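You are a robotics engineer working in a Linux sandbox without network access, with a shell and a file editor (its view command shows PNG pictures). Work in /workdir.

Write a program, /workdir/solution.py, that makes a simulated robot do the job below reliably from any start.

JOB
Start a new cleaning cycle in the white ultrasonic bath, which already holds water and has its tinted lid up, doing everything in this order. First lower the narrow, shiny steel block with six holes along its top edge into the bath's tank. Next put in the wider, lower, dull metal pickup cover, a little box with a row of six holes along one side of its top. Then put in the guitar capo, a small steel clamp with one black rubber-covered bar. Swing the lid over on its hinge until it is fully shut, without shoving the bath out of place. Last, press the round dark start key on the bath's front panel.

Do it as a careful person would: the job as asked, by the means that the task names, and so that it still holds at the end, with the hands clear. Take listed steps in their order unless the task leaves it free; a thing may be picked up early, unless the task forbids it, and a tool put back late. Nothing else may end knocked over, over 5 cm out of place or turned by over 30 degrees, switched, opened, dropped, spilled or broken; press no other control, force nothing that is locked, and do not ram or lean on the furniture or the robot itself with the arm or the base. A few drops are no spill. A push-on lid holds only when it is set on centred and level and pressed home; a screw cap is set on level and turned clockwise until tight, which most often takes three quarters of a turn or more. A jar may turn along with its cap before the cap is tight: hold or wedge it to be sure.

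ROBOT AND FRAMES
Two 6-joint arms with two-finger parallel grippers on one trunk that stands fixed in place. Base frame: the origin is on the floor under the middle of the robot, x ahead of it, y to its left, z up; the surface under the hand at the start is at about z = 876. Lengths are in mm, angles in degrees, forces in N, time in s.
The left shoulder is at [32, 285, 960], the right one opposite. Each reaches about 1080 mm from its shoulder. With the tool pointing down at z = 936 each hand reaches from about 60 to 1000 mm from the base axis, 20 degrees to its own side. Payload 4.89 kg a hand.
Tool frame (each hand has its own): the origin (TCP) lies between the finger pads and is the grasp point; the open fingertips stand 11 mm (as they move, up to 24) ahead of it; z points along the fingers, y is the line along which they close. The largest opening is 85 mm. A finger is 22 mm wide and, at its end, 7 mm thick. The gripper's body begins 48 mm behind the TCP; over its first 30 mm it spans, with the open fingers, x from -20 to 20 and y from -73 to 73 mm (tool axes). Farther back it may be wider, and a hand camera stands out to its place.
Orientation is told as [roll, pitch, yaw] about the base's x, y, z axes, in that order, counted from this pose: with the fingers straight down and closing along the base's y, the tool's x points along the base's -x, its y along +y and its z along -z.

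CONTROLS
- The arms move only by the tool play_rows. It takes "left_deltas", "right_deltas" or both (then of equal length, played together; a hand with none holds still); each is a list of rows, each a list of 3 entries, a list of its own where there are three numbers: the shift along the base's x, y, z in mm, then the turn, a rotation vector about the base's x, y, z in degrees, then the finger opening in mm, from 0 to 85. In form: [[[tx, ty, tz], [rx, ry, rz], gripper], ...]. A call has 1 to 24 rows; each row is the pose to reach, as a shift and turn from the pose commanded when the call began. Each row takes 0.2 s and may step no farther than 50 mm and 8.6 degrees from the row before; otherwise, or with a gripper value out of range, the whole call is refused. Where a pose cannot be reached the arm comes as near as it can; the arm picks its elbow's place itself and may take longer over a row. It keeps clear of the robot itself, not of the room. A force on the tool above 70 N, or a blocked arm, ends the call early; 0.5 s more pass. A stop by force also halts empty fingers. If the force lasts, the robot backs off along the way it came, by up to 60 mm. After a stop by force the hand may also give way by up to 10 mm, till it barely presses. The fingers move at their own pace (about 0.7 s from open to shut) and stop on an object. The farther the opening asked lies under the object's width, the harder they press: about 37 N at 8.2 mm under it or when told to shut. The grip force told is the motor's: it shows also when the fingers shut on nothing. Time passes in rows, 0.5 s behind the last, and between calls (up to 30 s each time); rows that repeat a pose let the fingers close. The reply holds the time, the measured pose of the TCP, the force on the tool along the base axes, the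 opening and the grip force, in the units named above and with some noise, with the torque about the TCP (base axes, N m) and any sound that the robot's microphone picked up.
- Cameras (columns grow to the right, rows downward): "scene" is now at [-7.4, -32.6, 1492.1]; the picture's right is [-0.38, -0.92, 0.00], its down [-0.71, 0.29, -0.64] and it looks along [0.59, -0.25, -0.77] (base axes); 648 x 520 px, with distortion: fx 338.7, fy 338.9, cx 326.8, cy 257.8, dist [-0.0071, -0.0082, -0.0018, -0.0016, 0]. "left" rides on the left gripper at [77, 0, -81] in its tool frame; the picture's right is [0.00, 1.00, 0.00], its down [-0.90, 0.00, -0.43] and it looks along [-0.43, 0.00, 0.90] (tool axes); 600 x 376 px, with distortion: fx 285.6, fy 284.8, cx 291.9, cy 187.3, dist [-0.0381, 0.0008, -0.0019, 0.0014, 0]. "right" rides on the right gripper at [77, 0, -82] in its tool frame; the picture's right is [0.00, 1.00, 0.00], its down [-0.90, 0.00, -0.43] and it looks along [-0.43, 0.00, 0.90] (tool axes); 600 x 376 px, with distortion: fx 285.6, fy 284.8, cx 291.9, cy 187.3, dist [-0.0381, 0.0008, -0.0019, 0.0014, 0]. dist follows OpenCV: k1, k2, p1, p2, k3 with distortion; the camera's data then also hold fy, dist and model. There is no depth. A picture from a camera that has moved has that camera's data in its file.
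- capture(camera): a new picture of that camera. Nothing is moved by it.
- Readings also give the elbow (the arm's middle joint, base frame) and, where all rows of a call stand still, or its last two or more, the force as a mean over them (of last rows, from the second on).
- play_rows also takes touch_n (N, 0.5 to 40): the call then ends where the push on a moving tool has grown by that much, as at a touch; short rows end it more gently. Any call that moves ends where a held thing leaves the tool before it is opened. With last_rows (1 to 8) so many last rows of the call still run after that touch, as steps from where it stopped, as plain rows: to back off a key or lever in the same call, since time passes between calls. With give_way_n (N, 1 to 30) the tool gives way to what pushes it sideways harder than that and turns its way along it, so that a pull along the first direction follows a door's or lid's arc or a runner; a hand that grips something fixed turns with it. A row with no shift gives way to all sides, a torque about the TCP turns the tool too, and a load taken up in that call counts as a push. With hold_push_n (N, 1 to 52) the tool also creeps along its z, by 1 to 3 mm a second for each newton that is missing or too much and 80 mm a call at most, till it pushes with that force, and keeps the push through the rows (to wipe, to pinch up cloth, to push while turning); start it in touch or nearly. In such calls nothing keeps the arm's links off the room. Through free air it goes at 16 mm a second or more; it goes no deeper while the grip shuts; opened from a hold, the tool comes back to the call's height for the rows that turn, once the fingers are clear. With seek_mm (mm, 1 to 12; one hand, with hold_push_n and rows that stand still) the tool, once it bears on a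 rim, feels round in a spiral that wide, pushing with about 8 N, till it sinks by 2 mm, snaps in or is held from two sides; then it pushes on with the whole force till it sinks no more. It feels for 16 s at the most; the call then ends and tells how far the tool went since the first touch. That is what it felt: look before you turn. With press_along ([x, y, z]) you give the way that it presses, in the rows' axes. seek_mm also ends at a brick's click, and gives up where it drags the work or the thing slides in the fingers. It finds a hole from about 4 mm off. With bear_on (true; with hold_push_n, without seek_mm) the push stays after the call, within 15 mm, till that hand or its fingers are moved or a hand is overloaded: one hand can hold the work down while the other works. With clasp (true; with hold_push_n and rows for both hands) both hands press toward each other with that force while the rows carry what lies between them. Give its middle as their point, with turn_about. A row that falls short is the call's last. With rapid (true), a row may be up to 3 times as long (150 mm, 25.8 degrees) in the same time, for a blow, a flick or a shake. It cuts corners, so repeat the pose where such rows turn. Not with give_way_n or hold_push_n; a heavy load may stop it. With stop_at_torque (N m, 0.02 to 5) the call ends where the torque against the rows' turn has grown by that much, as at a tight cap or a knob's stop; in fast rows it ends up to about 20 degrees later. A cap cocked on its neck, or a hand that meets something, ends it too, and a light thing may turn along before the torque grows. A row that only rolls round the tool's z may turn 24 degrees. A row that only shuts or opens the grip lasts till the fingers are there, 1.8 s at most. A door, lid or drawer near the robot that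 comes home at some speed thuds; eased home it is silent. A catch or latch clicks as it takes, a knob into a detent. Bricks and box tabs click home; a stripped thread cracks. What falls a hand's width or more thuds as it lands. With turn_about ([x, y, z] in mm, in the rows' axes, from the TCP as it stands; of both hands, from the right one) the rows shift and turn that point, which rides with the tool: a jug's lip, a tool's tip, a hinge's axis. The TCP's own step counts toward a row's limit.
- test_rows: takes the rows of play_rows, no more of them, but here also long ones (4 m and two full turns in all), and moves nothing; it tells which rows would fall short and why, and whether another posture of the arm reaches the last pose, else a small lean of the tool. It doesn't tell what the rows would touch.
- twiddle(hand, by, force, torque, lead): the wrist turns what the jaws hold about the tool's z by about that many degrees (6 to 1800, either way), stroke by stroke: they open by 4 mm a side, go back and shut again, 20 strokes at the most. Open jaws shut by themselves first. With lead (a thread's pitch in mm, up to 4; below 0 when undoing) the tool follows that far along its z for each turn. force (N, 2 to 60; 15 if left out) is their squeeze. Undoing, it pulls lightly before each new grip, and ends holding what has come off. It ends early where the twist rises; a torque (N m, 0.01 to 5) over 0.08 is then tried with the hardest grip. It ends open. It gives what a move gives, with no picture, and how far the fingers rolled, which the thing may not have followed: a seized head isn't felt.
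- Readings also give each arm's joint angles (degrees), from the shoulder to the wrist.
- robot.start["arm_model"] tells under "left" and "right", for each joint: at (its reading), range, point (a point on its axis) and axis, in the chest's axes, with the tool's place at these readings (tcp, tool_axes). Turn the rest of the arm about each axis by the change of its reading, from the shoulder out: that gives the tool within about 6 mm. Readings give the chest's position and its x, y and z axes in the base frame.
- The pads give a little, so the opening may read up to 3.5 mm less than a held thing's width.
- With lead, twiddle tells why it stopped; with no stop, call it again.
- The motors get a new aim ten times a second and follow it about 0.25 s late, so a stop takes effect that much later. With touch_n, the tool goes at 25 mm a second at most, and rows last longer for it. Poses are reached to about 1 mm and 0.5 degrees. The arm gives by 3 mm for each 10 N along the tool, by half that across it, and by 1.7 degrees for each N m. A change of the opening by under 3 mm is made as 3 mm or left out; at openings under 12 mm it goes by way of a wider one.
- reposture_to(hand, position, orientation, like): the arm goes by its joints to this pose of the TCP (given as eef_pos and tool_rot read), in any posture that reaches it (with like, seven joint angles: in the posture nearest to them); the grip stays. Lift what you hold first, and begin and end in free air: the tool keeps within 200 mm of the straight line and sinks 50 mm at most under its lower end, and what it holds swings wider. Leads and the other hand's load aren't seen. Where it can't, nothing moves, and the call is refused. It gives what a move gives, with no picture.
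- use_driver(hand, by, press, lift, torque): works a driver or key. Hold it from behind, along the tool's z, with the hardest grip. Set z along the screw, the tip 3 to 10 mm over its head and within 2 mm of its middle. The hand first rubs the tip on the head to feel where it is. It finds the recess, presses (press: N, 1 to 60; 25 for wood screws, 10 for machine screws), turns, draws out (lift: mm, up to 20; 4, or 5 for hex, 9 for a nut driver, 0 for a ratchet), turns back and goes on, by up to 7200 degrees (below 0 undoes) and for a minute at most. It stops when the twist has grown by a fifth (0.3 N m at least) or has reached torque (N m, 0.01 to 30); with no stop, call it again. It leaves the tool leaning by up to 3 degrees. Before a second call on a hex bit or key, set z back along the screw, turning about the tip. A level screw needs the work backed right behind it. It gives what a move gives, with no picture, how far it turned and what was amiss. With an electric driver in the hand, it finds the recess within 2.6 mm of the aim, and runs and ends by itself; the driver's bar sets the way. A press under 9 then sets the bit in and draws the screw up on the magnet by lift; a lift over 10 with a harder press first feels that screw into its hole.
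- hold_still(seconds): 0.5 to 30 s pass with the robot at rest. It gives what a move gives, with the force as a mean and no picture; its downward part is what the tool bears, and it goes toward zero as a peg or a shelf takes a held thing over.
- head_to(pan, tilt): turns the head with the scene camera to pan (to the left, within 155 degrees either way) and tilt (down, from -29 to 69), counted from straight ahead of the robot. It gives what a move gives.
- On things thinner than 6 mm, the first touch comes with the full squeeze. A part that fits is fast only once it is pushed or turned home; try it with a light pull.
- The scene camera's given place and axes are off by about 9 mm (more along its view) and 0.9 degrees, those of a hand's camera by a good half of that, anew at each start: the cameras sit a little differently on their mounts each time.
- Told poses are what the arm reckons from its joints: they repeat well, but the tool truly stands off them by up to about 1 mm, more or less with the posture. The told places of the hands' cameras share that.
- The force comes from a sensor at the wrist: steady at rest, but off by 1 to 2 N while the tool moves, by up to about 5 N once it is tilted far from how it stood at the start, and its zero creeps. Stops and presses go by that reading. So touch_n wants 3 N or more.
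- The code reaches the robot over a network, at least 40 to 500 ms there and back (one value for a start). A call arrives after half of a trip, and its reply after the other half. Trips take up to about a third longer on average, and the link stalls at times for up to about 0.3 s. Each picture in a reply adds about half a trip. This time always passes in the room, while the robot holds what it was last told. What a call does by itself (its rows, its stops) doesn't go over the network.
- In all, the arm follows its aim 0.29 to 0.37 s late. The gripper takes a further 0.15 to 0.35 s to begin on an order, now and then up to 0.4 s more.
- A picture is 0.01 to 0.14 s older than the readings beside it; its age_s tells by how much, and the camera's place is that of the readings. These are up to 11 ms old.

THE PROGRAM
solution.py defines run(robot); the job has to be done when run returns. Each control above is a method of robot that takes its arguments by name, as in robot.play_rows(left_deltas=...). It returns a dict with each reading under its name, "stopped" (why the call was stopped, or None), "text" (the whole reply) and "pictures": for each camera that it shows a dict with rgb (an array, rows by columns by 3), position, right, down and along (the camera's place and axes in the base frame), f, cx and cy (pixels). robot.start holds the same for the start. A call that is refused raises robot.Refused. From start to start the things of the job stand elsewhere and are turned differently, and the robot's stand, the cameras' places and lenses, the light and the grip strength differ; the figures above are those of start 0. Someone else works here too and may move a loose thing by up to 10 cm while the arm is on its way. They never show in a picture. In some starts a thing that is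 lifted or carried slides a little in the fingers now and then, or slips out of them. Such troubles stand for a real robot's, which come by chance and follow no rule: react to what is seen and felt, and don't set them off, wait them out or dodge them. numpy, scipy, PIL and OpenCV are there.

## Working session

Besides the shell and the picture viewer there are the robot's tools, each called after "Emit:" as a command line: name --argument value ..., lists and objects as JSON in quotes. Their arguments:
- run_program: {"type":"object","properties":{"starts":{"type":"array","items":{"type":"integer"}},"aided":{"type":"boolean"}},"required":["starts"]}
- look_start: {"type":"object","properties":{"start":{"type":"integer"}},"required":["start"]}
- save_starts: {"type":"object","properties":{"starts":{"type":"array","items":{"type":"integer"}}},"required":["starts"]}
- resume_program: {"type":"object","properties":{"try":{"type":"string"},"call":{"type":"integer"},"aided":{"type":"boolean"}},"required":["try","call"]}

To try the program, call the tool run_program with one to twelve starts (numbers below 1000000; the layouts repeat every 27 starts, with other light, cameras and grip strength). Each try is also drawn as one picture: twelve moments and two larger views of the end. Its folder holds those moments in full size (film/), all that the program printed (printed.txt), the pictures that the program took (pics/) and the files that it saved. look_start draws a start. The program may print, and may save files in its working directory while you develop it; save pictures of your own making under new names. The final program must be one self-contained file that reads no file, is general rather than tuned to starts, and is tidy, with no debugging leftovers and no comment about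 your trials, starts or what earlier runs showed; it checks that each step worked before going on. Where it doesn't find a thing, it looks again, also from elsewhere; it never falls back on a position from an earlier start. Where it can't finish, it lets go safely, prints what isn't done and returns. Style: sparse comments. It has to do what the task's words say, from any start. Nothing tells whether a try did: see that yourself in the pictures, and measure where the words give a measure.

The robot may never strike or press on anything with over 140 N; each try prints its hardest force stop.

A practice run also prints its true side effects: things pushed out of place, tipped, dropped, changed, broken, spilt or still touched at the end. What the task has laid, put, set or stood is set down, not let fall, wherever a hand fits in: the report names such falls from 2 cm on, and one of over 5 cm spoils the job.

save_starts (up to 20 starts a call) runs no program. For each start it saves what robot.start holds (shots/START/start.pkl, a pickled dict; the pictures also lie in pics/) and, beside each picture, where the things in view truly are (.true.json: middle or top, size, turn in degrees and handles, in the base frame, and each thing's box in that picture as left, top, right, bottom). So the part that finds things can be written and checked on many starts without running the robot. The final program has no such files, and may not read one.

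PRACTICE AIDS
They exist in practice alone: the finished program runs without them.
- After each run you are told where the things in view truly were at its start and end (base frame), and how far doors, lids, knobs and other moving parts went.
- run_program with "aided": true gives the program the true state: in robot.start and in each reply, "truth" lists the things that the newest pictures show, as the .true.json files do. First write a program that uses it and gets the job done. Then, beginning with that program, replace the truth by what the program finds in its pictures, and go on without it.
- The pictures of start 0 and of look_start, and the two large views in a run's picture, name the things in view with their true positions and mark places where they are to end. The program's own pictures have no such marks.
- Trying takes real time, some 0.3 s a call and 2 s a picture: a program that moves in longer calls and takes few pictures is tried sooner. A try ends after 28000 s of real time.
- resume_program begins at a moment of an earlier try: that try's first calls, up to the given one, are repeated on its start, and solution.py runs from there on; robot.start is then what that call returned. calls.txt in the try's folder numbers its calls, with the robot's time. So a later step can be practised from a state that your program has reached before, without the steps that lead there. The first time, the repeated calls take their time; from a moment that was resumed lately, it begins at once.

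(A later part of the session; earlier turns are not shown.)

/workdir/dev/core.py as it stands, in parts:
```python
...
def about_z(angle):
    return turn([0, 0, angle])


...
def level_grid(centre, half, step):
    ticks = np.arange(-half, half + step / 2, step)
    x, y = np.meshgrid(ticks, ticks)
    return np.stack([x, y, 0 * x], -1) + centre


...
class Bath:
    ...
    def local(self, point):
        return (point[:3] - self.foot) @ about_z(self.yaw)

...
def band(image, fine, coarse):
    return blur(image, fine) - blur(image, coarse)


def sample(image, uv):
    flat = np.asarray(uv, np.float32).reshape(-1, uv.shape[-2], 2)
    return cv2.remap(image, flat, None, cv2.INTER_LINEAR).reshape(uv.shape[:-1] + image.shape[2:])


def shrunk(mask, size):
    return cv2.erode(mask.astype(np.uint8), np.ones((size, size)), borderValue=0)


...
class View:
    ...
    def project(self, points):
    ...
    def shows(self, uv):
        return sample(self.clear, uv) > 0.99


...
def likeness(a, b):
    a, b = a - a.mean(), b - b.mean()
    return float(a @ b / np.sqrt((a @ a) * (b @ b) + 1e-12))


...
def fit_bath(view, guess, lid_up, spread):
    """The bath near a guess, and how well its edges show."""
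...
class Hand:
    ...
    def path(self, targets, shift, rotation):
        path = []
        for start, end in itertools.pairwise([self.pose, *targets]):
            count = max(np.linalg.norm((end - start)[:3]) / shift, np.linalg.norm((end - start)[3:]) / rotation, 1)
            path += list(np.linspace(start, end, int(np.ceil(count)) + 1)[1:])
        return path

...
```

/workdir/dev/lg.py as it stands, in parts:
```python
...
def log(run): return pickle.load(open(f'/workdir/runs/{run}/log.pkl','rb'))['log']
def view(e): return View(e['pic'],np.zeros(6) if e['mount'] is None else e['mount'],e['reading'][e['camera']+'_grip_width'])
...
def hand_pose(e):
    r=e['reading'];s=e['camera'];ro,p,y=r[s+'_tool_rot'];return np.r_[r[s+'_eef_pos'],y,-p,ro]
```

```bash
cd /workdir; cat src/d_job.py; cat src/z_dev.py
```

```text
# The job

STEREO = [(-25, -25), (20, 0), (-25, 25)]
SEARCH_SPOTS = list(itertools.product((360, 580), range(-1000, 700, 240)))


@dataclass
class Hold:
    """A part in the fingers; offset leads from the TCP to its foot, at zero yaw, while the hand leans so."""
    part: Part
    width: float
    lean: float
    offset: np.ndarray
    turn: float


class Job:
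    def __init__(self, robot):
        self.robot, self.bench, self.bath, self.seen = robot, NOMINAL_BENCH, None, {}
        self.main, self.helper = Hand(robot, "left"), Hand(robot, "right")

    def park(self, hand):
        rest = pose([360, hand.sign * 560, self.bench + 370])
        if np.abs(hand.pose - rest).max() > 10:
            hand.move(at_height(hand.pose, max(hand.pose[2], self.bench + 200)), rest)

    def take(self, hand):
        """Clears the other hand away and, the first time, calibrates this one's camera."""
        self.park(self.helper if hand is self.main else self.main)
        for y in (100, 0, 200) if hand is self.main else (430, 300, 150):
            if hand.mount is not None:
                break
            centre, views = np.array([425, hand.sign * y, self.bench]), []
            for dx, dy, z, yaw, lean in ((0, 0, 275, 0, 0), (-40, 60, 225, -70, 0), (60, -40, 205, 0, -30),
                                         (0, -60, 245, 70, 10), (-40, 20, 205, 10, 25)):
                stop = pose(centre + [dx, dy, z], yaw, lean)
                if hand.reaches(stop):
                    hand.move(stop, stop)
                    views.append(hand.look())
            if len(views) > 3 and (result := calibrate(views, centre)):
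                hand.mount = result[0]
                if hand is self.main:
                    self.bench = result[1]
                for view in views:
                    self.seen.update({part.name: part.foot for part in find_boxes([view], centre, 380)})
        if hand.mount is None:
            raise Trouble(f"the {hand.side} camera could not be calibrated")
        return hand

    def nearer_hand(self, spot):
        return self.main if spot[1] * self.main.sign > -330 else self.helper

    # The bath

    def search_bath(self, lid_up=True):
        hand = self.take(self.main)
        hand.opening = 85.0
        for y, yaw in ((150, 0), (250, 20), (0, -20), (-250, -20)):
            stop = pose([480, y * hand.sign, self.bench + 285], yaw * hand.sign, 35)
            if hand.reaches(*hand.route(stop)):
                hand.move(*hand.route(stop), stop)
                match, bath = find_bath(hand.look(), self.bench, lid_up)
                if match > 0.3:
                    self.bath = bath
                    hand.move(*[bath.pose([-230, 0, 215], 25)] * 2)
                    if self.sight_bath(0.5, lid_up):
                        return
        raise Trouble("the bath is not to be seen")

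    def sight_bath(self, least, lid_up=True, view=None):
        match, bath = find_bath(view or self.main.look(), self.bench, lid_up, self.bath)
        if match > least:
            self.bath = bath
        return match > least

    def least_lean(self, leans, route):
        for lean in leans:
            if self.main.reaches(*route(lean)):
                return lean
        raise Trouble("the bath is out of reach")

    def tank_lean(self):
        return self.least_lean(range(23, 38, 2), lambda lean: [self.bath.pose(point, lean) for point in (
            [-200, 0, 200], [15, 50, 175], [15, -30, 150], [15, -30, 75])])

    # Finding and taking parts

    def search(self, name):
        near = self.seen.pop(name, np.array([450, self.helper.sign * 700 * (name == CAPO), self.bench]))
        for spot in sorted(SEARCH_SPOTS, key=lambda spot: np.linalg.norm(spot - near[:2])):
            spot = np.array([*spot, self.bench])
            views = self.take(self.nearer_hand(spot)).views_over(spot, 375, [(0, 0)])
            if views and (part := find_part(name, views, spot, 330)):
                self.seen[name] = part.foot
                return
        raise Trouble(f"the {name} is not to be seen")

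    def inspect(self, name, hand):
        spot = np.r_[self.seen[name][:2], self.bench]
        views = self.take(hand).views_over(spot, 335, STEREO)
        part = find_part(name, views, spot, 200) if views else None
        if part:
            self.seen[name] = part.foot
            if np.linalg.norm((part.foot - spot)[:2]) < 45:
                return part, Clutter(surface_points(views, self.bench), part.foot[2], part)
        else:
            self.search(name)
        return None, None

    def plan(self, hand, part, clutter, choices, leans):
        options = []
        for (rank, grip), reverse, lean in itertools.product(enumerate(choices), (False, True), leans):
            target = grasp_pose(part, grip, reverse, lean)
            room, headroom = clutter.room(target, grip.width + grip.play)
            if room > 2.5 and headroom > 6:
                cost = 5 * rank + 0.03 * abs(target[3]) + 0.1 * lean - min(room, 12) - 0.6 * min(headroom, 20)
                options.append((cost, target, (grip, reverse, lean)))
        for _, target, option in sorted(options, key=lambda option: option[0]):
            if hand.reaches(*hand.route(shifted(target, -6 * UP))):
                return option
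        return None

    def pick(self, hand, part, grip, reverse, lean):
        hand.opening = grip.width + grip.play
        above = shifted(grasp_pose(part, grip, reverse, lean), (55 if grip.width > 10 else 105) * UP)
        hand.move(*hand.route(above), above)
        close = find_part(part.name, [hand.look()], part.foot, 70)
        period = 180 if part.name == BLOCK else 360
        if not close or np.linalg.norm((close.foot - part.foot)[:2]) > 9 or abs(wrap(close.yaw - part.yaw, period)) > 9:
            raise Trouble(f"the {part.name} is not where it was")
        part = replace(part, foot=np.r_[close.foot[:2], part.foot[2]], yaw=part.yaw + wrap(close.yaw - part.yaw, period))
        target = grasp_pose(part, grip, reverse, lean)
        hand.settle(shifted(target, 55 * UP))
        touched = hand.feel(shifted(target, 5 * UP if grip.bite < 5 else 0))
        if grip.bite < 5 and not touched:
            hand.feel(shifted(target, -8 * UP), speed=6, touch=3)
            sunk = hand.pose[2] + heel(hand.opening, lean)[2] - part.foot[2]
            touched = sunk > 5.5
            if not touched:
                part = replace(part, foot=part.foot + sunk * UP)
                hand.move(shifted(target, sunk * UP), speed=30)
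        if touched:
            raise Trouble(f"the fingers met something beside the {part.name}")
        hand.grip(0)
        if not hand.holds(grip.width):
            hand.grip(grip.width + grip.play)
            raise Trouble(f"the grip on the {part.name} missed")
        here = hand.pose
        offset = (part.foot - here[:3]) @ about_z(here[3])
        offset[1] = (part.foot - target[:3]) @ about_z(target[3])[:, 1]
        hand.held = Hold(part, grip.width, lean, offset, part.yaw - target[3])

    def carry(self, hand, *targets, speed=150.0):
        try:
            hand.move(*targets, speed=speed)
        finally:
            self.check_hold(hand)

    def check_hold(self, hand):
        held = hand.held
        if not hand.holds(held.width):
            self.seen[held.part.name], hand.held = np.r_[hand.pose[:2], self.bench], None
            raise Trouble(f"the {held.part.name} slipped out")

    def lift(self, hand, clutter):
        part = hand.held.part
        rise = max(65, clutter.tallest(part.foot, 140) + 30 - part.foot[2])
        self.carry(hand, shifted(hand.pose, 15 * UP), speed=40)
        self.carry(hand, shifted(hand.pose, (rise - 15) * UP), speed=100)

    def free_spot(self, hand):
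        middle = np.array([390.0, 0.0, self.bench])
        views = hand.views_over(middle, 335, STEREO)
        if not views:
            raise Trouble("the middle of the bench is out of reach")
        clutter = Clutter(surface_points(views, self.bench), self.bench)
        spots = (level_grid(np.zeros(3), 60, 10) * [1, 2, 1] + middle).reshape(-1, 3)
        room = np.minimum(clutter.tree.query(spots, k=[25])[0][:, 0], 130)
        return spots[np.argmax(room - 0.1 * np.linalg.norm(spots - middle, axis=1))]

    def set_down(self, hand, spot):
        held = hand.held
        for yaw in sorted(wrap(np.array([0, 180, 45, -45, 135, -135]) - held.turn), key=abs):
            target = pose(spot - about_z(yaw) @ held.offset, yaw, held.lean)
            over = at_height(target, max(hand.pose[2], target[2] + 75))
            if hand.reaches(at_height(hand.pose, over[2]), over, target):
                break
        self.carry(hand, at_height(hand.pose, over[2]), over, shifted(target, 35 * UP))
        if not hand.feel(shifted(target, 9 * UP), touch=3):
            hand.feel(shifted(target, -8 * UP), speed=8, touch=3)
        hand.grip(held.width + 16)
        self.seen[held.part.name], hand.held = spot, None
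        hand.move(shifted(hand.pose, 40 * UP), speed=60)

    def fetch(self, name, lean):
        """Ends with the part in the main hand, held across and at the lean that the tank needs."""
        hand = None
        for _ in range(6):
            if name not in self.seen:
                self.search(name)
            hand = hand or self.nearer_hand(self.seen[name])
            part, clutter = self.inspect(name, hand)
            if not part:
                hand = None
            elif hand is self.main and (option := self.plan(hand, part, clutter, grips(part)[:1], [lean])):
                self.pick(hand, part, *option)
                return self.lift(hand, clutter)
            elif option := self.plan(hand, part, clutter, grips(part), (0, 8, 16, 24)):
                spot = self.free_spot(hand)
                self.pick(hand, part, *option)
                self.lift(hand, clutter)
                self.set_down(hand, spot)
                hand = None
            else:
                hand = self.helper if hand is self.main else self.main
        raise Trouble(f"no way to take the {name}")

    # The steps

    def lower(self, end):
        """Sets the held part on the tank's floor, toward one end of it or in its middle."""
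        hand, held = self.main, self.main.held
        y = end * (48 if held.width < 25 else 12) if end else 5

        def foot_at(x, z, aside=0):
            return self.bath.pose(np.array([x, y + aside, z]) - held.offset, held.lean)

        front = foot_at(-150, 125)
        halfway = np.r_[hand.pose[:3] + 0.45 * (front - hand.pose)[:3], front[3:]]
        self.carry(hand, at_height(halfway, max(halfway[2], hand.pose[2])), front, front)
        if not self.sight_bath(0.25):
            raise Trouble("the bath is not where it was")
        self.carry(hand, foot_at(-125, 120), foot_at(0, 116), speed=90)
        if not self.sight_bath(0.4):
            raise Trouble("the tank is not where it was")
        for aside in (0, -3 * (end or -1), 3 * (end or -1)):
            hand.settle(foot_at(0, 116, aside))
            if not hand.feel(foot_at(0, TANK_FLOOR + 9, aside)):
                hand.feel(foot_at(0, TANK_FLOOR - 9, aside), speed=8, touch=3)
            self.check_hold(hand)
            height = self.bath.local(hand.pose)[2] + held.offset[2] - TANK_FLOOR
            if height < (7 if aside == 0 else 19):
                break
            self.carry(hand, foot_at(0, 116, aside), speed=60)
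        else:
            raise Trouble(f"the {held.part.name} did not go down into the tank")
        hand.grip(held.width + 5)
        hand.held = None
        if end and held.width >= 25:
            self.nudge(end, held.lean)
        hand.move(at_height(hand.pose, self.bench + TANK_RIM + 12 - heel(0, held.lean)[2]), speed=60)

    def nudge(self, end, lean):
        """Slides a wide part to the tank's end with shut fingers, which leaves the middle free."""
        def heel_at(y, z):
            return self.bath.pose(np.array([-7, end * y, TANK_FLOOR + z]) - heel(0, lean), lean)

        hand = self.main
        hand.move(at_height(hand.pose, heel_at(0, 26)[2]), speed=40)
        hand.grip(0)
        if not hand.feel(heel_at(-24, 26), heel_at(-24, 6)):
            hand.feel(heel_at(23, 6), speed=20, touch=3.5)
        hand.move(shifted(hand.pose, about_z(self.bath.yaw) @ [0, -6 * end, 6]), speed=40)

    def overview(self):
        hand = self.main
        hand.opening = 85.0
        stop = self.bath.pose([-120, 0, 280], 45)
        hand.move(*([self.bath.pose([-80, 0, 190], hand.pose[4])] if hand.pose[2] < self.bench + 190 else []), stop, stop)
        return hand.look()

    def load(self, name, end):
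        if not self.bath:
            self.search_bath()
        self.fetch(name, self.tank_lean())
        self.lower(end)
        self.overview()

    def shut_lid(self):
        def heel_at(angle, radius, lean):
            return self.bath.pose(HINGE + turn([0, angle, 0]) @ [-radius, 58, 0] - heel(0, lean), lean)

        hand, view = self.take(self.main), self.overview()
        if self.sight_bath(0.75, view=view):
            angle = lid_angle(view, self.bath, np.arange(40, 104, 0.5))[1]
            lean = self.least_lean(range(45, 72, 3), lambda lean: [
                heel_at(angle - 10, 170, lean), heel_at(angle + 17, 160, lean), heel_at(angle + 19, 120, lean)])
            hand.grip(0)
            hand.move(heel_at(angle - 10, 165, lean), heel_at(angle + 14, 152, lean), heel_at(angle + 16, 120, lean), speed=100)
            hand.move(*[heel_at(step, 118, lean) for step in np.linspace(angle + 6, 10, 9)], speed=40)
            hand.feel(heel_at(-2, 118, lean), speed=6, touch=3)
            hand.move(shifted(hand.pose, 30 * UP), speed=60)
        hand.opening = 85.0
        hand.move(*[self.bath.pose([-110, 0, 200], 30)] * 2)
        view = hand.look()
        if not self.sight_bath(0.4, False, view):
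            self.search_bath(False)
            raise Trouble("the bath is not where it was")
        match, angle = lid_angle(view, self.bath, np.arange(-4, 40, 0.5))
        if match < 0.62 or angle > 2:
            raise Trouble("the lid is not shut")

    def press_key(self):
        lean, yaw = 35, -12
        corner = about_z(yaw) @ attitude(0, lean) @ [-11, 5, tip_length(0)]

        def corner_at(depth):
            return self.bath.pose(KEY + [depth, 0, 0] - corner, lean, yaw)

        hand = self.take(self.main)
        hand.move(*[self.bath.pose([-160, -20, 150], 35)] * 2)
        if not self.sight_bath(0.4, False):
            self.search_bath(False)
            raise Trouble("the bath is not where it was")
        hand.grip(0)
        hand.move(shifted(corner_at(-30), 40 * UP), corner_at(-25), speed=70)
        hand.settle(corner_at(-25))
        clicked = False
        if not hand.feel(corner_at(-5), speed=12, touch=3):
            hand.play([corner_at(-5)] * 3)
            free = hand.read("wrist_force")
            for depth in np.arange(-4, 6, 0.6):
                hand.play([corner_at(depth)] * 3)
                push = (free - hand.read("wrist_force")) @ about_z(self.bath.yaw)[:, 0]
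                clicked = "click" in hand.reading["text"]
                if clicked:
                    hand.play([corner_at(depth + 0.9)] * 3)
                if clicked or push > 4:
                    break
        hand.move(corner_at(-30), shifted(corner_at(-40), 60 * UP), self.bath.pose([-200, 0, 200], 30), speed=80)
        if not clicked:
            raise Trouble("the key did not click")

    def recover(self):
        """Brings both hands up into free air, and what they hold back onto the bench."""
        for hand in (self.main, self.helper):
            if hand.pose[2] < self.bench + 150:
                hand.move(at_height(hand.pose, self.bench + 160), speed=60)
            if self.bath and self.bath.local(hand.pose)[0] > -200 and abs(self.bath.local(hand.pose)[1]) < 200:
                hand.move(shifted(hand.pose, about_z(self.bath.yaw) @ [-220 - self.bath.local(hand.pose)[0], 0, 0]), speed=90)
            if hand.held:
                self.set_down(hand, hand.held.part.foot)

    def attempt(self, step, tries):
        for _ in range(tries):
            try:
                self.recover()
                step()
                return True
            except (Trouble, self.robot.Refused) as trouble:
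                print(f"Trouble: {trouble}.")
        return False

    def leave(self):
        self.main.opening = self.helper.opening = 85.0
        self.park(self.main)
        self.park(self.helper)


def run(robot):
    job = Job(robot)
    steps = [("putting in the block", lambda: job.load(BLOCK, 1), 7), ("putting in the cover", lambda: job.load(COVER, -1), 7),
             ("putting in the capo", lambda: job.load(CAPO, 0), 7), ("shutting the lid", job.shut_lid, 4),
             ("pressing the start key", job.press_key, 3)]
    while steps and job.attempt(*steps[0][1:]):
        steps.pop(0)
    job.attempt(job.leave, 3)
    print("Not done: " + ", ".join(step[0] for step in steps) + "." if steps else "Done.")


import pickle, sys, time
class Spy:
    def __init__(self, robot):
        self.r, self.start, self.Refused, self.log, self.last, self.T = robot, robot.start, robot.Refused, [], {}, {}
        self.f = open("trace.txt", "w"); self.n = 0; self.t = 0
        self.last = {k: v for k, v in robot.start.items() if k not in ("pictures", "truth", "text")}
    def say(self, *a): print(*a, file=self.f, flush=True)
    def tag(self):
        f, names = sys._getframe(2), []
        while f:
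            if "self" in f.f_locals and isinstance(f.f_locals["self"], Job) and f.f_code.co_name not in ("attempt", "carry"): names.append(f.f_code.co_name)
            f = f.f_back
        return "<".join(names[:2])
    def note(self, r):
        for t in r.get("truth") or []:
            if t["name"] in ("tremolo block", "pickup cover", "capo", "ultrasonic bath", "bath lid", "start key"):
                s = (t["centre"], t.get("yaw"), t.get("tilt"), t.get("now"))
                if self.T.get(t["name"]) != s: self.say("      TRUE", t["name"], *[x for x in s if x is not None])
                self.T[t["name"]] = s
    def test_rows(self, **k):
        r = self.r.test_rows(**k); self.n += 1
        if "short" in r["text"]: self.say("   test", self.tag(), r["text"][:110])
        return r
    def play_rows(self, **k):
        r = self.r.play_rows(**k); self.n += 1; s = "left" if "left_deltas" in k else "right"
        self.last.update({k: v for k, v in r.items() if k not in ("pictures", "truth", "text")})
        heard = [l for l in r["text"].split("\n") if l.startswith("heard")]
        self.say(f"#{self.n} {r['t']:.1f} {self.tag()} {s[0]}", r[s + "_eef_pos"], r[s + "_tool_rot"], "F", r[s + "_wrist_force"], "w", r[s + "_grip_width"], r[s + "_grasp_force"], (r["stopped"] or "")[:150], *heard)
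        self.note(r)
        return r
    def capture(self, camera):
        r = self.r.capture(camera=camera); self.n += 1
        self.say(f"#{self.n} pic {len(self.log)} {self.tag()}"); self.note(r)
        hand = [h for h in (JOB.main, JOB.helper) if h.side == camera][0]
        self.log.append(dict(tag=self.tag(), camera=camera, pic=r["pictures"][camera], truth=r.get("truth"), reading=dict(self.last), mount=hand.mount, z=JOB.bench,
                             held=hand.held and dict(vars(hand.held), part=vars(hand.held.part)), bath=JOB.bath and vars(JOB.bath)))
        return r
    def __getattr__(self, n): return getattr(self.r, n)

def brief(x):
    if isinstance(x, (tuple, list)): return "(" + " ".join(brief(v) for v in x) + ")"
    if hasattr(x, "__dataclass_fields__"): return brief(list(vars(x).values()))
    if isinstance(x, (np.ndarray, float, np.floating)): return str(np.round(x, 2))
    return str(x)

def spied(f, name):
    def g(*a, **k):
        r = f(*a, **k); SPY.say("   ", name, brief(r)); return r
    return g

real_run, real_init = run, Job.__init__
def init(self, robot):
    global JOB
    JOB = self; real_init(self, robot)
Job.__init__ = init
for n in [n for n in ("calibrate", "find_part", "find_bath", "lid_angle", "pose_in_hand", "find_fallen") if n in globals()]: globals()[n] = spied(globals()[n], n)
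for n in ("plan", "free_spot", "least_lean"): setattr(Job, n, spied(getattr(Job, n), n))
Clutter.room = spied(Clutter.room, "room")
real_trouble = Trouble.__init__
Trouble.__init__ = lambda self, m: (SPY.say("!!! TROUBLE", m), real_trouble(self, m))[1]

def run(robot):
    global SPY
    np.set_printoptions(suppress=True, linewidth=200)
    SPY = Spy(robot)
    try: real_run(SPY)
    finally: pickle.dump(dict(start=robot.start, log=SPY.log), open("log.pkl", "wb"))
```

```bash
cd /workdir; ls dev v | head -80; cat dev/lg.py; cat dev/show.py; cat dev/t4.py; cat dev/t5.py; ls runs/009_start113; sed -n 1,200p runs/009_start113/trace.txt | cut -c1-190 | head -150
```

```text
dev:
aided1.py
ba.py
base.py
cal.pkl
cam.py
core.py
data.py
exp1.py
fitbath.py
grip.py
kin.py
lg.py
mont.py
motion.py
near.py
ov1.py
ov2.py
ov3.py
show.py
summ.py
summ2.py
t1.py
t2.py
t3.py
t4.py
t5.py
tbath.py
tcal.py
tcapo.py
tile.py
tout.py
tplan.py
trow.py
tslide.py
tster.py
vcapo.py
vcapo2.py
vision.py

v:
a.jpg
a.png
b.jpg
m0.jpg
m1.jpg
m2.jpg
z.png
import sys,pickle,numpy as np,cv2
sys.path.insert(0,'/workdir/dev')
from core import *
np.set_printoptions(suppress=True,precision=1,linewidth=200)
NM={BLOCK:'tremolo block',COVER:'pickup cover',CAPO:'capo'}
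def log(run): return pickle.load(open(f'/workdir/runs/{run}/log.pkl','rb'))['log']
def view(e): return View(e['pic'],np.zeros(6) if e['mount'] is None else e['mount'],e['reading'][e['camera']+'_grip_width'])
def true(e,name): return next((t for t in e['truth'] or [] if t['name']==NM.get(name,name)),None)
def hand_pose(e):
    r=e['reading'];s=e['camera'];ro,p,y=r[s+'_tool_rot'];return np.r_[r[s+'_eef_pos'],y,-p,ro]
import sys,pickle,cv2,numpy as np,re
def show(runs,pat,cols=3,sc=1.,out='v/a.jpg',flip=False):
    ims=[]
    for run in runs:
      L=pickle.load(open(f'{run}/log.pkl','rb'))['log']
      for i,e in enumerate(L):
        if re.search(pat,e['tag']):
            im=e['pic']['rgb'][...,::-1].copy(); im=cv2.resize(im,None,fx=sc,fy=sc,interpolation=cv2.INTER_CUBIC if sc>1 else cv2.INTER_AREA)
            cv2.putText(im,f"{run.split('/')[-1]} {i} {e['tag']}",(5,15),0,.5,(0,255,255),1); ims.append(im)
    h=max(i.shape[0] for i in ims);w=max(i.shape[1] for i in ims)
    M=np.zeros((h*((len(ims)+cols-1)//cols),w*cols,3),np.uint8)
    for k,i in enumerate(ims): M[k//cols*h:k//cols*h+i.shape[0],k%cols*w:k%cols*w+i.shape[1]]=i
    cv2.imwrite(out,M,[1,90])
if __name__=='__main__':
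    show(sys.argv[5:],sys.argv[1],int(sys.argv[2]),float(sys.argv[3]),sys.argv[4])
from lg import *
import glob,os
def tank_map(v,b):
    g=level_grid(np.array([0,0,62.]),70,1.0)[:,70+12:70+46]
    t=np.log(sample(blur(v.rgb,0.8),v.project(g@about_z(b.yaw).T+b.foot))+12)
    return t
ims=[]
for run in sorted(glob.glob('/workdir/runs/00[89]*')):
    run=os.path.basename(run); L=log(run); prev=None; out=[]; row=[]
    for e in L:
        if e['tag'].startswith('overview'):
            v=view(e); m,b=fit_bath(v,Bath(**e['bath']),True,(0,0,0)); t=tank_map(v,b)
            if prev is not None:
                d=t-prev; d-=np.median(d,axis=(0,1)); a=np.abs(d).max(2)
                out.append(f"{e['tag'][9:13]} m{m:.2f} {(a>.12).mean():.3f} {(a>.2).mean():.3f}"); row.append(np.clip(a*600,0,255))
            prev=t
    print(run,' | '.join(out))
    row+= [np.zeros((141,34))]*(3-len(row)); ims.append(np.hstack(row))
cv2.imwrite('/workdir/v/a.jpg',cv2.resize(np.hstack(ims),None,fx=1,fy=1))
L=log('008_start108'); V=[view(e) for e in L[25:28]]
P=surface_points(V,876); P=P[P[:,2]>880]
im=np.zeros((600,600,3),np.uint8)
g=level_grid(np.array([750,90,876.]),299.5,1.0)
im=np.ascontiguousarray(sample(V[0].rgb,V[0].project(g)).astype(np.uint8)[...,::-1])
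for p in P: cv2.circle(im,(int(p[0]-450),int(p[1]+210)),1,(255,0,0) if p[2]<884 else (0,255,0) if p[2]<900 else (0,0,255),-1)
cv2.imwrite('/workdir/v/b.jpg',im)
from lg import *
import glob,os
for run in sorted(glob.glob('/workdir/runs/00[89]*')):
    run=os.path.basename(run); L=log(run); out=[]; seen=set()
    for e in L:
        if e['tag']=='sight_bath<lower' and e['held']:
            b=Bath(**e['bath']); hp=hand_pose(e); nm=e['held']['part']['name']
            if b.local(hp)[0]>-100 or nm in seen: continue
            seen.add(nm); v=view(e)
            size=np.array(e['held']['part']['size'])
            C=np.array(list(itertools.product((-.5,.5),(-.5,.5),(0,1))))*(size+[8,8,3])-[0,0,2]
            C=(C+e['held']['offset'])@about_z(hp[3]).T+hp[:3]
            cv2.fillConvexPoly(v.clear,cv2.convexHull(v.project(C).astype(np.int32)),0)
            m,f=fit_bath(v,b,True,(4,4,0)); t=true(e,'ultrasonic bath')
            bad=max(fit_bath(v,Bath(b.foot+d,b.yaw),True,(4,4,0))[0] for d in ([25,0,0],[-25,0,0],[0,25,0],[0,-25,0],[0,-50,0],[30,40,0]))
            out.append(f"{nm[:4]} {m:.2f} bad {bad:.2f} {f.foot[:2]-t['centre'][:2]} {f.yaw-t['yaw']-90:.1f}")
    print(run[-3:],' | '.join(out))
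calls.txt
film
film.png
log.pkl
pics
printed.txt
solution.py
trace.txt
#1 3.3 park<take r [359.4, -560.2, 1246.0] [0.1, 0.0, -0.1] F [0.5, 0.7, -0.2] w 85.2 0.1 
      TRUE tremolo block [359.0, 9.0, 894.0] -122.0 0
      TRUE ultrasonic bath [910.0, 90.0, 929.0] -90.0 0
      TRUE pickup cover [263.0, -49.0, 885.0] -108.0 0
      TRUE capo [480.0, -726.0, 885.0] -120.0 0
      TRUE bath lid [962.0, 90.0, 1052.0] 75.0
      TRUE start key [842.0, 40.0, 902.0] -0.0
#3 5.3 take<search_bath l [425.2, 99.6, 1150.8] [0.0, 0.0, -0.1] F [-0.6, 0.3, 0.0] w 85.2 0.0 
#4 pic 0 take<search_bath
#6 8.6 take<search_bath l [384.9, 160.2, 1100.5] [-0.2, -0.1, -69.7] F [0.3, 0.4, -0.3] w 85.2 0.0 
#7 pic 1 take<search_bath
#9 12.1 take<search_bath l [485.3, 60.6, 1081.9] [0.2, 30.1, 0.0] F [0.0, 0.5, -0.9] w 85.2 0.0 
#10 pic 2 take<search_bath
#12 15.7 take<search_bath l [424.7, 39.3, 1120.2] [-0.2, -10.0, 69.5] F [-1.1, 0.8, 0.0] w 85.2 0.2 
#13 pic 3 take<search_bath
#15 18.8 take<search_bath l [384.7, 119.8, 1081.1] [0.1, -25.3, 10.2] F [-1.0, -0.1, 0.0] w 85.2 0.1 
#16 pic 4 take<search_bath
    calibrate ([-3.58  2.85  2.21 -0.79  0.41 -0.15] 875.34)
#18 24.9 search_bath<load l [480.5, 150.6, 1160.6] [0.2, -34.5, -0.1] F [-1.0, 0.4, -0.6] w 85.2 0.2 
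#19 pic 5 search_bath<load
    find_bath (0.83 ([914.9   88.1  875.34] 0.1))
#20 28.1 search_bath<load l [684.8, 87.5, 1089.6] [0.1, -25.3, 0.4] F [-0.7, 0.1, -0.2] w 85.2 0.1 
#21 pic 6 sight_bath<search_bath
    find_bath (0.85 ([911.16  88.56 875.34] 0.12))
    least_lean 23
#24 32.2 inspect<fetch l [351.5, -18.1, 1129.9] [-0.3, 0.0, -0.1] F [0.2, 0.4, 0.6] w 85.2 0.1 
#25 pic 7 inspect<fetch
#26 33.7 inspect<fetch l [397.0, 6.1, 1129.2] [0.1, 0.0, -0.1] F [-1.3, 0.1, -0.7] w 85.2 0.1 
#27 pic 8 inspect<fetch
#28 35.2 inspect<fetch l [352.0, 32.2, 1129.2] [0.0, 0.0, -0.1] F [-0.4, 0.0, -0.1] w 85.2 0.0 
#29 pic 9 inspect<fetch
    find_part (steel block [357.98   7.16 876.45] 57.8 (70 14 36) False)
    room (40 40)
    room (40 40)
    plan (((0 0) 0 14 25 18.0 6.0) False 23)
#31 45.3 pick<fetch l [355.6, 3.8, 982.7] [-0.1, -22.8, 58.1] F [-1.1, 0.0, 1.5] w 31.9 0.0 
#32 pic 10 pick<fetch
    find_part (steel block [358.38   5.96 876.86] 58.02 (70 14 36) False)
#33 46.4 pick<fetch l [356.3, 2.6, 982.8] [0.0, -23.3, 58.0] F [-1.3, -0.1, 0.8] w 31.9 0.1 
#34 49.5 pick<fetch l [356.5, 2.4, 927.8] [-0.1, -22.8, 58.1] F [-1.5, -0.5, 0.8] w 31.9 0.1 
#35 51.4 pick<fetch l [356.5, 2.4, 927.8] [-0.1, -22.8, 58.0] F [-1.8, -0.2, 0.8] w 13.9 43.2 
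      TRUE tremolo block [360.0, 9.0, 894.0] -122.0 1
#36 52.5 lift<fetch l [356.5, 2.5, 942.1] [-0.1, -22.8, 58.1] F [-1.2, -0.4, -2.2] w 13.9 43.0 
      TRUE tremolo block [360.0, 9.0, 908.0] -122.0 1
#37 53.8 lift<fetch l [356.1, 2.7, 992.9] [0.0, -22.8, 58.0] F [-1.1, -0.9, -1.7] w 13.9 43.1 
      TRUE tremolo block [359.0, 9.0, 959.0] -122.0 1
#38 58.1 lower<load l [756.7, 136.1, 1051.0] [-0.1, -23.0, 0.0] F [-1.3, 0.2, -2.2] w 13.9 43.4 
      TRUE tremolo block [763.0, 137.0, 1017.0] -180.0 1
#39 pic 11 sight_bath<lower
      TRUE tremolo block [763.0, 137.0, 1018.0] -180.0 1
    find_bath (0.64 ([911.06  87.77 875.34] -0.12))
#40 61.2 lower<load l [907.3, 134.9, 1042.5] [-0.1, -23.0, 0.0] F [-1.0, 0.4, -2.3] w 13.9 43.1 
      TRUE tremolo block [914.0, 136.0, 1009.0] -180.0 1
#41 pic 12 sight_bath<lower
      TRUE tremolo block [914.0, 135.0, 1009.0] -180.0 1
    find_bath (0.52 ([909.93  85.74 875.34] 0.22))
#42 62.4 lower<load l [906.2, 134.5, 1043.1] [-0.1, -23.0, 0.0] F [-0.6, 0.2, -2.5] w 13.9 42.5 
      TRUE tremolo block [913.0, 135.0, 1009.0] -180.0 1
#43 63.3 lower<load l [905.1, 133.5, 1043.0] [0.4, -23.1, 0.3] F [-0.1, 0.8, -1.9] w 13.9 43.0 
      TRUE tremolo block [912.0, 134.0, 1009.0] -179.0 1
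#44 66.4 lower<load l [906.1, 133.8, 984.8] [-0.1, -23.0, 0.5] F [-0.8, 0.4, -1.8] w 13.9 43.2 
      TRUE tremolo block [913.0, 134.0, 951.0] -179.0 1
#45 68.7 lower<load l [905.5, 134.2, 976.7] [-0.1, -22.9, 0.0] F [-1.0, 0.4, -1.4] w 13.9 42.9 stopped in row 8 (left hand): the force on the tool changed by as much as was asked; the comman
      TRUE tremolo block [912.0, 135.0, 943.0] -180.0 1
#46 70.4 lower<load l [905.6, 134.1, 976.8] [-0.1, -22.9, 0.0] F [-0.8, 0.2, 0.8] w 19.5 0.1 
      TRUE tremolo block [912.0, 135.0, 943.0] -180.0 0
#47 71.9 lower<load l [905.6, 134.0, 1018.1] [-0.1, -22.9, 0.0] F [-1.3, 0.8, -0.8] w 19.5 0.0 
#48 74.2 overview<load l [789.8, 85.3, 1155.4] [0.0, -44.9, 0.3] F [-0.4, -0.1, -0.7] w 84.9 0.0 
#49 pic 13 overview<load
#50 76.3 recover l [690.6, 84.9, 1155.2] [0.0, -44.9, 0.4] F [-0.6, -0.6, 0.1] w 84.9 0.0 
    least_lean 23
#53 80.7 inspect<fetch l [254.8, -77.0, 1129.8] [-0.3, -0.4, 0.2] F [-0.7, 0.0, 0.6] w 84.9 0.0 
#54 pic 14 inspect<fetch
#55 82.2 inspect<fetch l [301.3, -51.6, 1128.7] [0.4, 0.4, -0.3] F [-1.1, 0.3, 0.4] w 84.9 0.0 
#56 pic 15 inspect<fetch
#57 83.7 inspect<fetch l [255.0, -26.1, 1129.3] [-0.2, 0.0, 0.2] F [-0.2, 0.3, 0.4] w 84.9 0.0 
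#58 pic 16 inspect<fetch
    find_part (pickup cover [261.54 -50.65 876.54] -107.82 (70 38 18) False)
    room (40 40)
    room (40 40)
    plan (((0 0) 0 38 7 18.0 6.0) True 23)
#60 94.3 pick<fetch l [260.3, -53.7, 963.8] [0.0, -23.2, 72.1] F [-0.6, -0.4, 0.8] w 56.1 0.0 
#61 pic 17 pick<fetch
    find_part (pickup cover [262.3  -50.81 875.78] -107.95 (70 38 18) False)
#62 95.4 pick<fetch l [261.5, -54.2, 963.1] [-0.1, -23.2, 72.1] F [-1.4, -0.2, 0.5] w 56.1 0.1 
#63 98.3 pick<fetch l [261.7, -54.6, 908.6] [0.0, -22.7, 72.1] F [-1.4, -0.2, 1.0] w 56.1 0.1 
#64 100.6 pick<fetch l [261.7, -54.6, 908.5] [0.0, -22.7, 72.1] F [-1.1, -0.2, 1.1] w 38.1 42.3 
#65 101.8 lift<fetch l [261.4, -54.2, 923.5] [0.0, -22.7, 72.1] F [-1.3, -0.5, 0.3] w 38.1 42.7 
      TRUE pickup cover [263.0, -49.0, 900.0] -108.0 0
#66 103.0 lift<fetch l [261.3, -54.6, 973.3] [0.0, -22.7, 72.1] F [-1.6, -0.6, -0.1] w 38.1 42.4 
      TRUE pickup cover [263.0, -49.0, 950.0] -108.0 0
#67 108.2 lower<load l [756.3, 73.6, 1032.6] [0.0, -23.2, 0.1] F [-1.1, 1.0, 0.2] w 38.1 42.6 
      TRUE pickup cover [762.0, 74.0, 1009.0] -180.0 0
#68 pic 18 sight_bath<lower
      TRUE pickup cover [761.0, 74.0, 1009.0] -180.0 0
    find_bath (0.29 ([910.12  88.87 875.34] 0.52))
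#69 111.1 lower<load l [905.8, 76.5, 1023.4] [0.2, -22.8, 0.6] F [-1.0, 0.0, 0.0] w 38.1 42.3 
      TRUE pickup cover [911.0, 77.0, 1000.0] -179.0 0
#70 pic 19 sight_bath<lower
      TRUE pickup cover [911.0, 77.0, 999.0] -179.0 0
    find_bath (0.38 ([909.72  90.14 875.34] 0.29))
!!! TROUBLE the tank is not where it was
#71 112.3 recover l [906.0, 76.4, 1034.5] [0.2, -22.7, 0.5] F [-0.9, 0.2, -0.7] w 38.1 42.8 
      TRUE pickup cover [911.0, 77.0, 1011.0] -179.0 0
#72 115.4 recover l [690.6, 74.6, 1034.9] [0.2, -22.8, 0.6] F [-0.3, -0.1, 0.5] w 38.1 42.6 
      TRUE pickup cover [696.0, 75.0, 1011.0] -179.0 0
#74 120.2 set_down<recover l [258.4, -51.2, 943.7] [0.1, -23.0, 0.0] F [-0.9, 0.0, -0.3] w 38.1 42.2 
      TRUE pickup cover [264.0, -51.0, 920.0] -180.0 0
#75 122.1 set_down<recover l [258.7, -50.9, 917.5] [0.1, -23.0, 0.0] F [-1.0, -0.2, -0.5] w 38.1 42.7 
      TRUE pickup cover [264.0, -50.0, 894.0] -180.0 0
#76 124.3 set_down<recover l [259.0, -50.6, 908.8] [0.1, -22.9, 0.0] F [-0.6, 0.2, 1.0] w 38.1 42.2 stopped in row 8 (left hand): the force on the tool changed by as much as was asked; the c
      TRUE pickup cover [264.0, -50.0, 885.0] -180.0 0
#77 126.0 set_down<recover l [258.9, -50.6, 908.8] [0.1, -22.9, 0.0] F [-0.6, 0.0, 0.6] w 53.9 0.1 
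      TRUE pickup cover [264.0, -50.0, 885.0] 180.0 0
#78 127.5 set_down<recover l [258.1, -50.6, 949.1] [0.1, -22.9, 0.0] F [-0.6, 0.8, -0.1] w 53.9 0.0 
    least_lean 23
#81 130.6 inspect<fetch l [255.4, -75.7, 1129.1] [-0.3, -0.3, -0.2] F [-0.7, 0.2, -0.1] w 85.2 0.0 
#82 pic 20 inspect<fetch
#83 132.1 inspect<fetch l [300.1, -50.5, 1128.9] [-0.2, 0.2, -0.2] F [-1.3, 0.0, 0.9] w 85.2 0.1 
#84 pic 21 inspect<fetch
#85 133.6 inspect<fetch l [255.3, -26.0, 1129.3] [0.3, 0.0, 0.3] F [-0.8, -0.2, 0.1] w 85.2 0.1 
#86 pic 22 inspect<fetch
    find_part (pickup cover [262.99 -51.6  876.06] -179.9 (70 38 18) False)
    room (40 40)
    room (40 40)
    plan (((0 0) 0 38 7 18.0 6.0) True 23)
#88 142.6 pick<fetch l [259.1, -51.6, 962.5] [-0.2, -23.0, 0.0] F [-0.8, -0.4, 1.0] w 56.1 0.1 
#89 pic 23 pick<fetch
    find_part (pickup cover [262.52 -51.46 876.47] -179.81 (70 38 18) False)
#90 145.8 pick<fetch l [259.4, -51.7, 907.7] [-0.1, -23.0, 0.5] F [-0.4, 0.4, 0.3] w 56.1 0.1 
#91 147.5 pick<fetch l [259.4, -51.8, 908.0] [-0.2, -23.0, 0.5] F [-0.3, 0.1, 0.2] w 38.1 42.2 
      TRUE pickup cover [264.0, -51.0, 885.0] -180.0 0
#92 148.6 lift<fetch l [259.3, -51.8, 923.5] [-0.2, -23.0, 0.5] F [-0.8, 0.3, 0.2] w 38.1 42.0 
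      TRUE pickup cover [264.0, -51.0, 901.0] -180.0 0
#93 149.9 lift<fetch l [259.3, -51.3, 973.3] [-0.2, -23.0, 0.5] F [-0.9, 0.3, -0.3] w 38.1 41.8 
      TRUE pickup cover [264.0, -51.0, 950.0] -180.0 0
#94 154.4 lower<load l [757.1, 75.2, 1032.4] [0.4, -23.0, 0.2] F [-0.7, 0.9, 0.1] w 38.1 41.9 
      TRUE pickup cover [762.0, 76.0, 1009.0] -180.0 1
#95 pic 24 sight_bath<lower
    find_bath (0.31 ([909.7   88.68 875.34] 0.29))
#96 157.3 lower<load l [906.5, 76.9, 1023.2] [-0.3, -23.1, 0.4] F [-0.5, 0.0, 0.2] w 38.1 42.3 
      TRUE pickup cover [911.0, 77.0, 998.0] -180.0 2
#97 pic 25 sight_bath<lower
      TRUE pickup cover [912.0, 77.0, 998.0] -180.0 2
    find_bath (0.38 ([909.86  89.81 875.34] 0.22))
!!! TROUBLE the tank is not where it was
#98 158.7 recover l [906.7, 76.9, 1035.9] [-0.3, -23.1, 0.5] F [-1.3, 0.6, -0.7] w 38.1 42.1 
      TRUE pickup cover [911.0, 77.0, 1005.0] -180.0 0
#99 162.0 recover l [690.2, 75.6, 1035.0] [-0.2, -23.1, 0.5] F [0.5, 0.8, -0.1] w 38.1 42.0 
      TRUE pickup cover [695.0, 76.0, 1004.0] -180.0 0
```

View /workdir/start0/pics/000_scene.png

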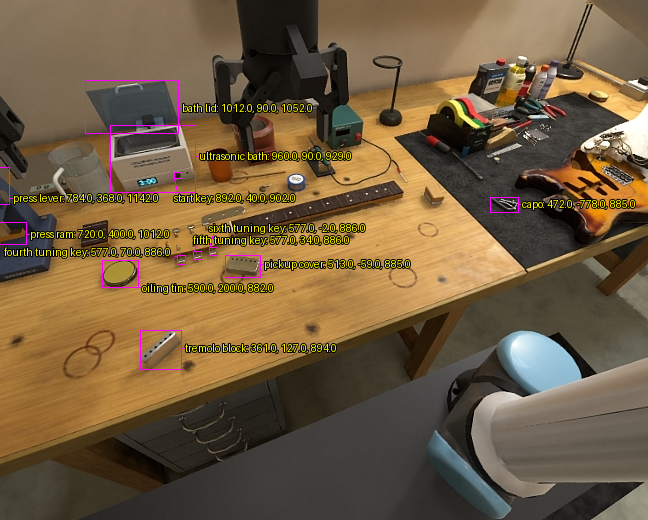

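```bash
cd /workdir; python dev/show.py 'overview|sight_bath<lower|search_bath<load|sight_bath<search' 3 0.8 v/a.jpg runs/009_start112; cat runs/009_start112/printed.txt; grep -c . runs/009_start112/trace.txt
```

```text
Done.
283
```

View /workdir/v/a.jpg

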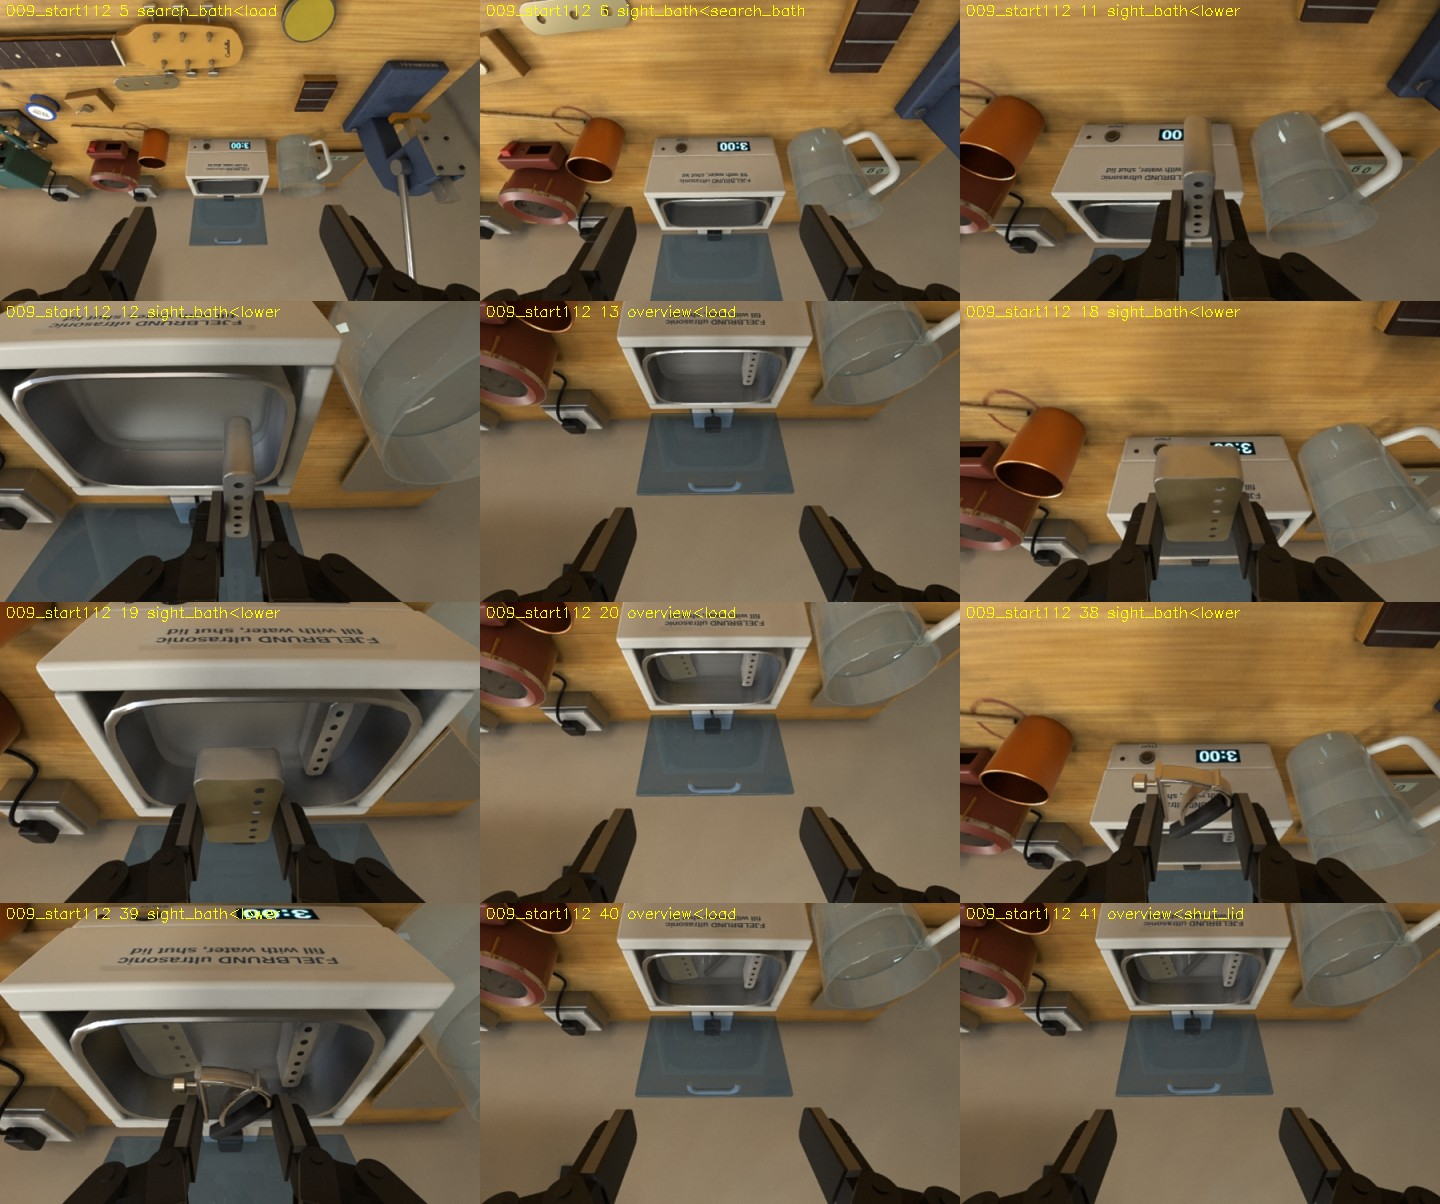

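```bash
cd /workdir/dev; cat > t6.py <<'E'
from lg import *
import glob,os
def panel(v,b):
    g=level_grid(np.zeros(3),110,1.0)[100:165]
    P=np.stack([np.full(g.shape[:2],-67.5),g[...,0],g[...,1]],-1)
    uv=v.project(P@about_z(b.yaw).T+b.foot)
    return band(sample(v.log,uv),1.5,5),shrunk(v.shows(uv),9)>0
ims=[]
for run in sorted(glob.glob('/workdir/runs/00[89]*')):
    run=os.path.basename(run); L=log(run); out=[]; seen=set()
    ref=next(e for e in L if e['tag']=='sight_bath<search_bath'); ov=next(e for e in L if e['tag'].startswith('overview'))
    b=fit_bath(view(ov),Bath(**ov['bath']),True,(0,0,0))[1]; A,a=panel(view(ref),b); row=[A*a]
    for e in L:
        if e['tag']=='sight_bath<lower' and e['held']:
            hp=hand_pose(e); nm=e['held']['part']['name']
            if b.local(hp)[0]>-100 or nm in seen: continue
            seen.add(nm); v=view(e); w=e['held']['width']
            r,c=np.indices(v.clear.shape); v.clear*=~((r>150)&(abs(c-v.K[0,2])<1.6*w+15))
            def sc(d):
                B,m=panel(v,Bath(b.foot+d,b.yaw)); m&=a; return likeness(A[m],B[m])
            B,m=panel(v,b); row.append(B*m)
            out.append(f"{nm[:4]} {sc([0,0,0]):.2f} 3mm {sc([3,0,0]):.2f} {sc([0,3,0]):.2f} bad {max(sc(d) for d in ([10,0,0],[-10,0,0],[0,-25,0],[0,25,0],[0,-50,0],[0,50,0],[30,40,0])):.2f}")
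    print(run[-3:],' | '.join(out)); row+=[0*A]*(4-len(row)); ims.append(np.hstack(row))
cv2.imwrite('/workdir/v/a.jpg',np.clip(128+400*np.vstack(ims),0,255))
E
python t6.py
```

```text
108 stee 0.89 3mm 0.54 0.49 bad 0.15 | pick 0.85 3mm 0.64 0.51 bad 0.18 | capo 0.93 3mm 0.64 0.51 bad 0.34
111 stee 0.91 3mm 0.56 0.51 bad 0.18 | pick 0.85 3mm 0.60 0.48 bad 0.12 | capo 0.90 3mm 0.53 0.43 bad 0.27
112 stee 0.96 3mm 0.72 0.64 bad 0.18 | pick 0.87 3mm 0.63 0.57 bad 0.12 | capo 0.92 3mm 0.68 0.60 bad 0.33
113 stee 0.91 3mm 0.58 0.65 bad 0.25 | pick 0.88 3mm 0.63 0.31 bad 0.19 | capo 0.92 3mm 0.56 0.45 bad 0.29
114 stee 0.79 3mm 0.45 0.25 bad 0.20 | pick 0.87 3mm 0.52 0.61 bad 0.42 | capo 0.84 3mm 0.56 0.54 bad 0.45
115 stee 0.92 3mm 0.64 0.60 bad 0.14 | pick 0.91 3mm 0.49 0.58 bad 0.12
116 stee 0.96 3mm 0.64 0.45 bad 0.16 | pick 0.93 3mm 0.61 0.64 bad 0.20
117 stee 0.94 3mm 0.55 0.66 bad 0.22 | pick 0.81 3mm 0.64 0.30 bad 0.15 | capo 0.90 3mm 0.63 0.49 bad 0.40
118 stee 0.91 3mm 0.60 0.67 bad 0.23 | pick 0.86 3mm 0.51 0.45 bad 0.13
119 stee 0.89 3mm 0.41 0.42 bad 0.14 | pick 0.86 3mm 0.29 0.55 bad 0.21 | capo 0.80 3mm 0.14 0.37 bad 0.21
120 stee 0.95 3mm 0.74 0.63 bad 0.21 | pick 0.84 3mm 0.62 0.62 bad 0.16 | capo 0.90 3mm 0.64 0.60 bad 0.37
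121 stee 0.96 3mm 0.70 0.44 bad 0.18 | pick 0.82 3mm 0.62 0.67 bad 0.45 | capo 0.85 3mm 0.66 0.65 bad 0.41
122 stee 0.93 3mm 0.59 0.68 bad 0.19 | pick 0.83 3mm 0.49 0.61 bad 0.11 | capo 0.93 3mm 0.53 0.57 bad 0.34
123 stee 0.93 3mm 0.72 0.63 bad 0.21 | pick 0.87 3mm 0.71 0.63 bad 0.24 | capo 0.86 3mm 0.69 0.62 bad 0.28[ WARN:0@3.281] global loadsave.cpp:1063 imwrite_ Unsupported depth image for selected encoder is fallbacked to CV_8U.
```

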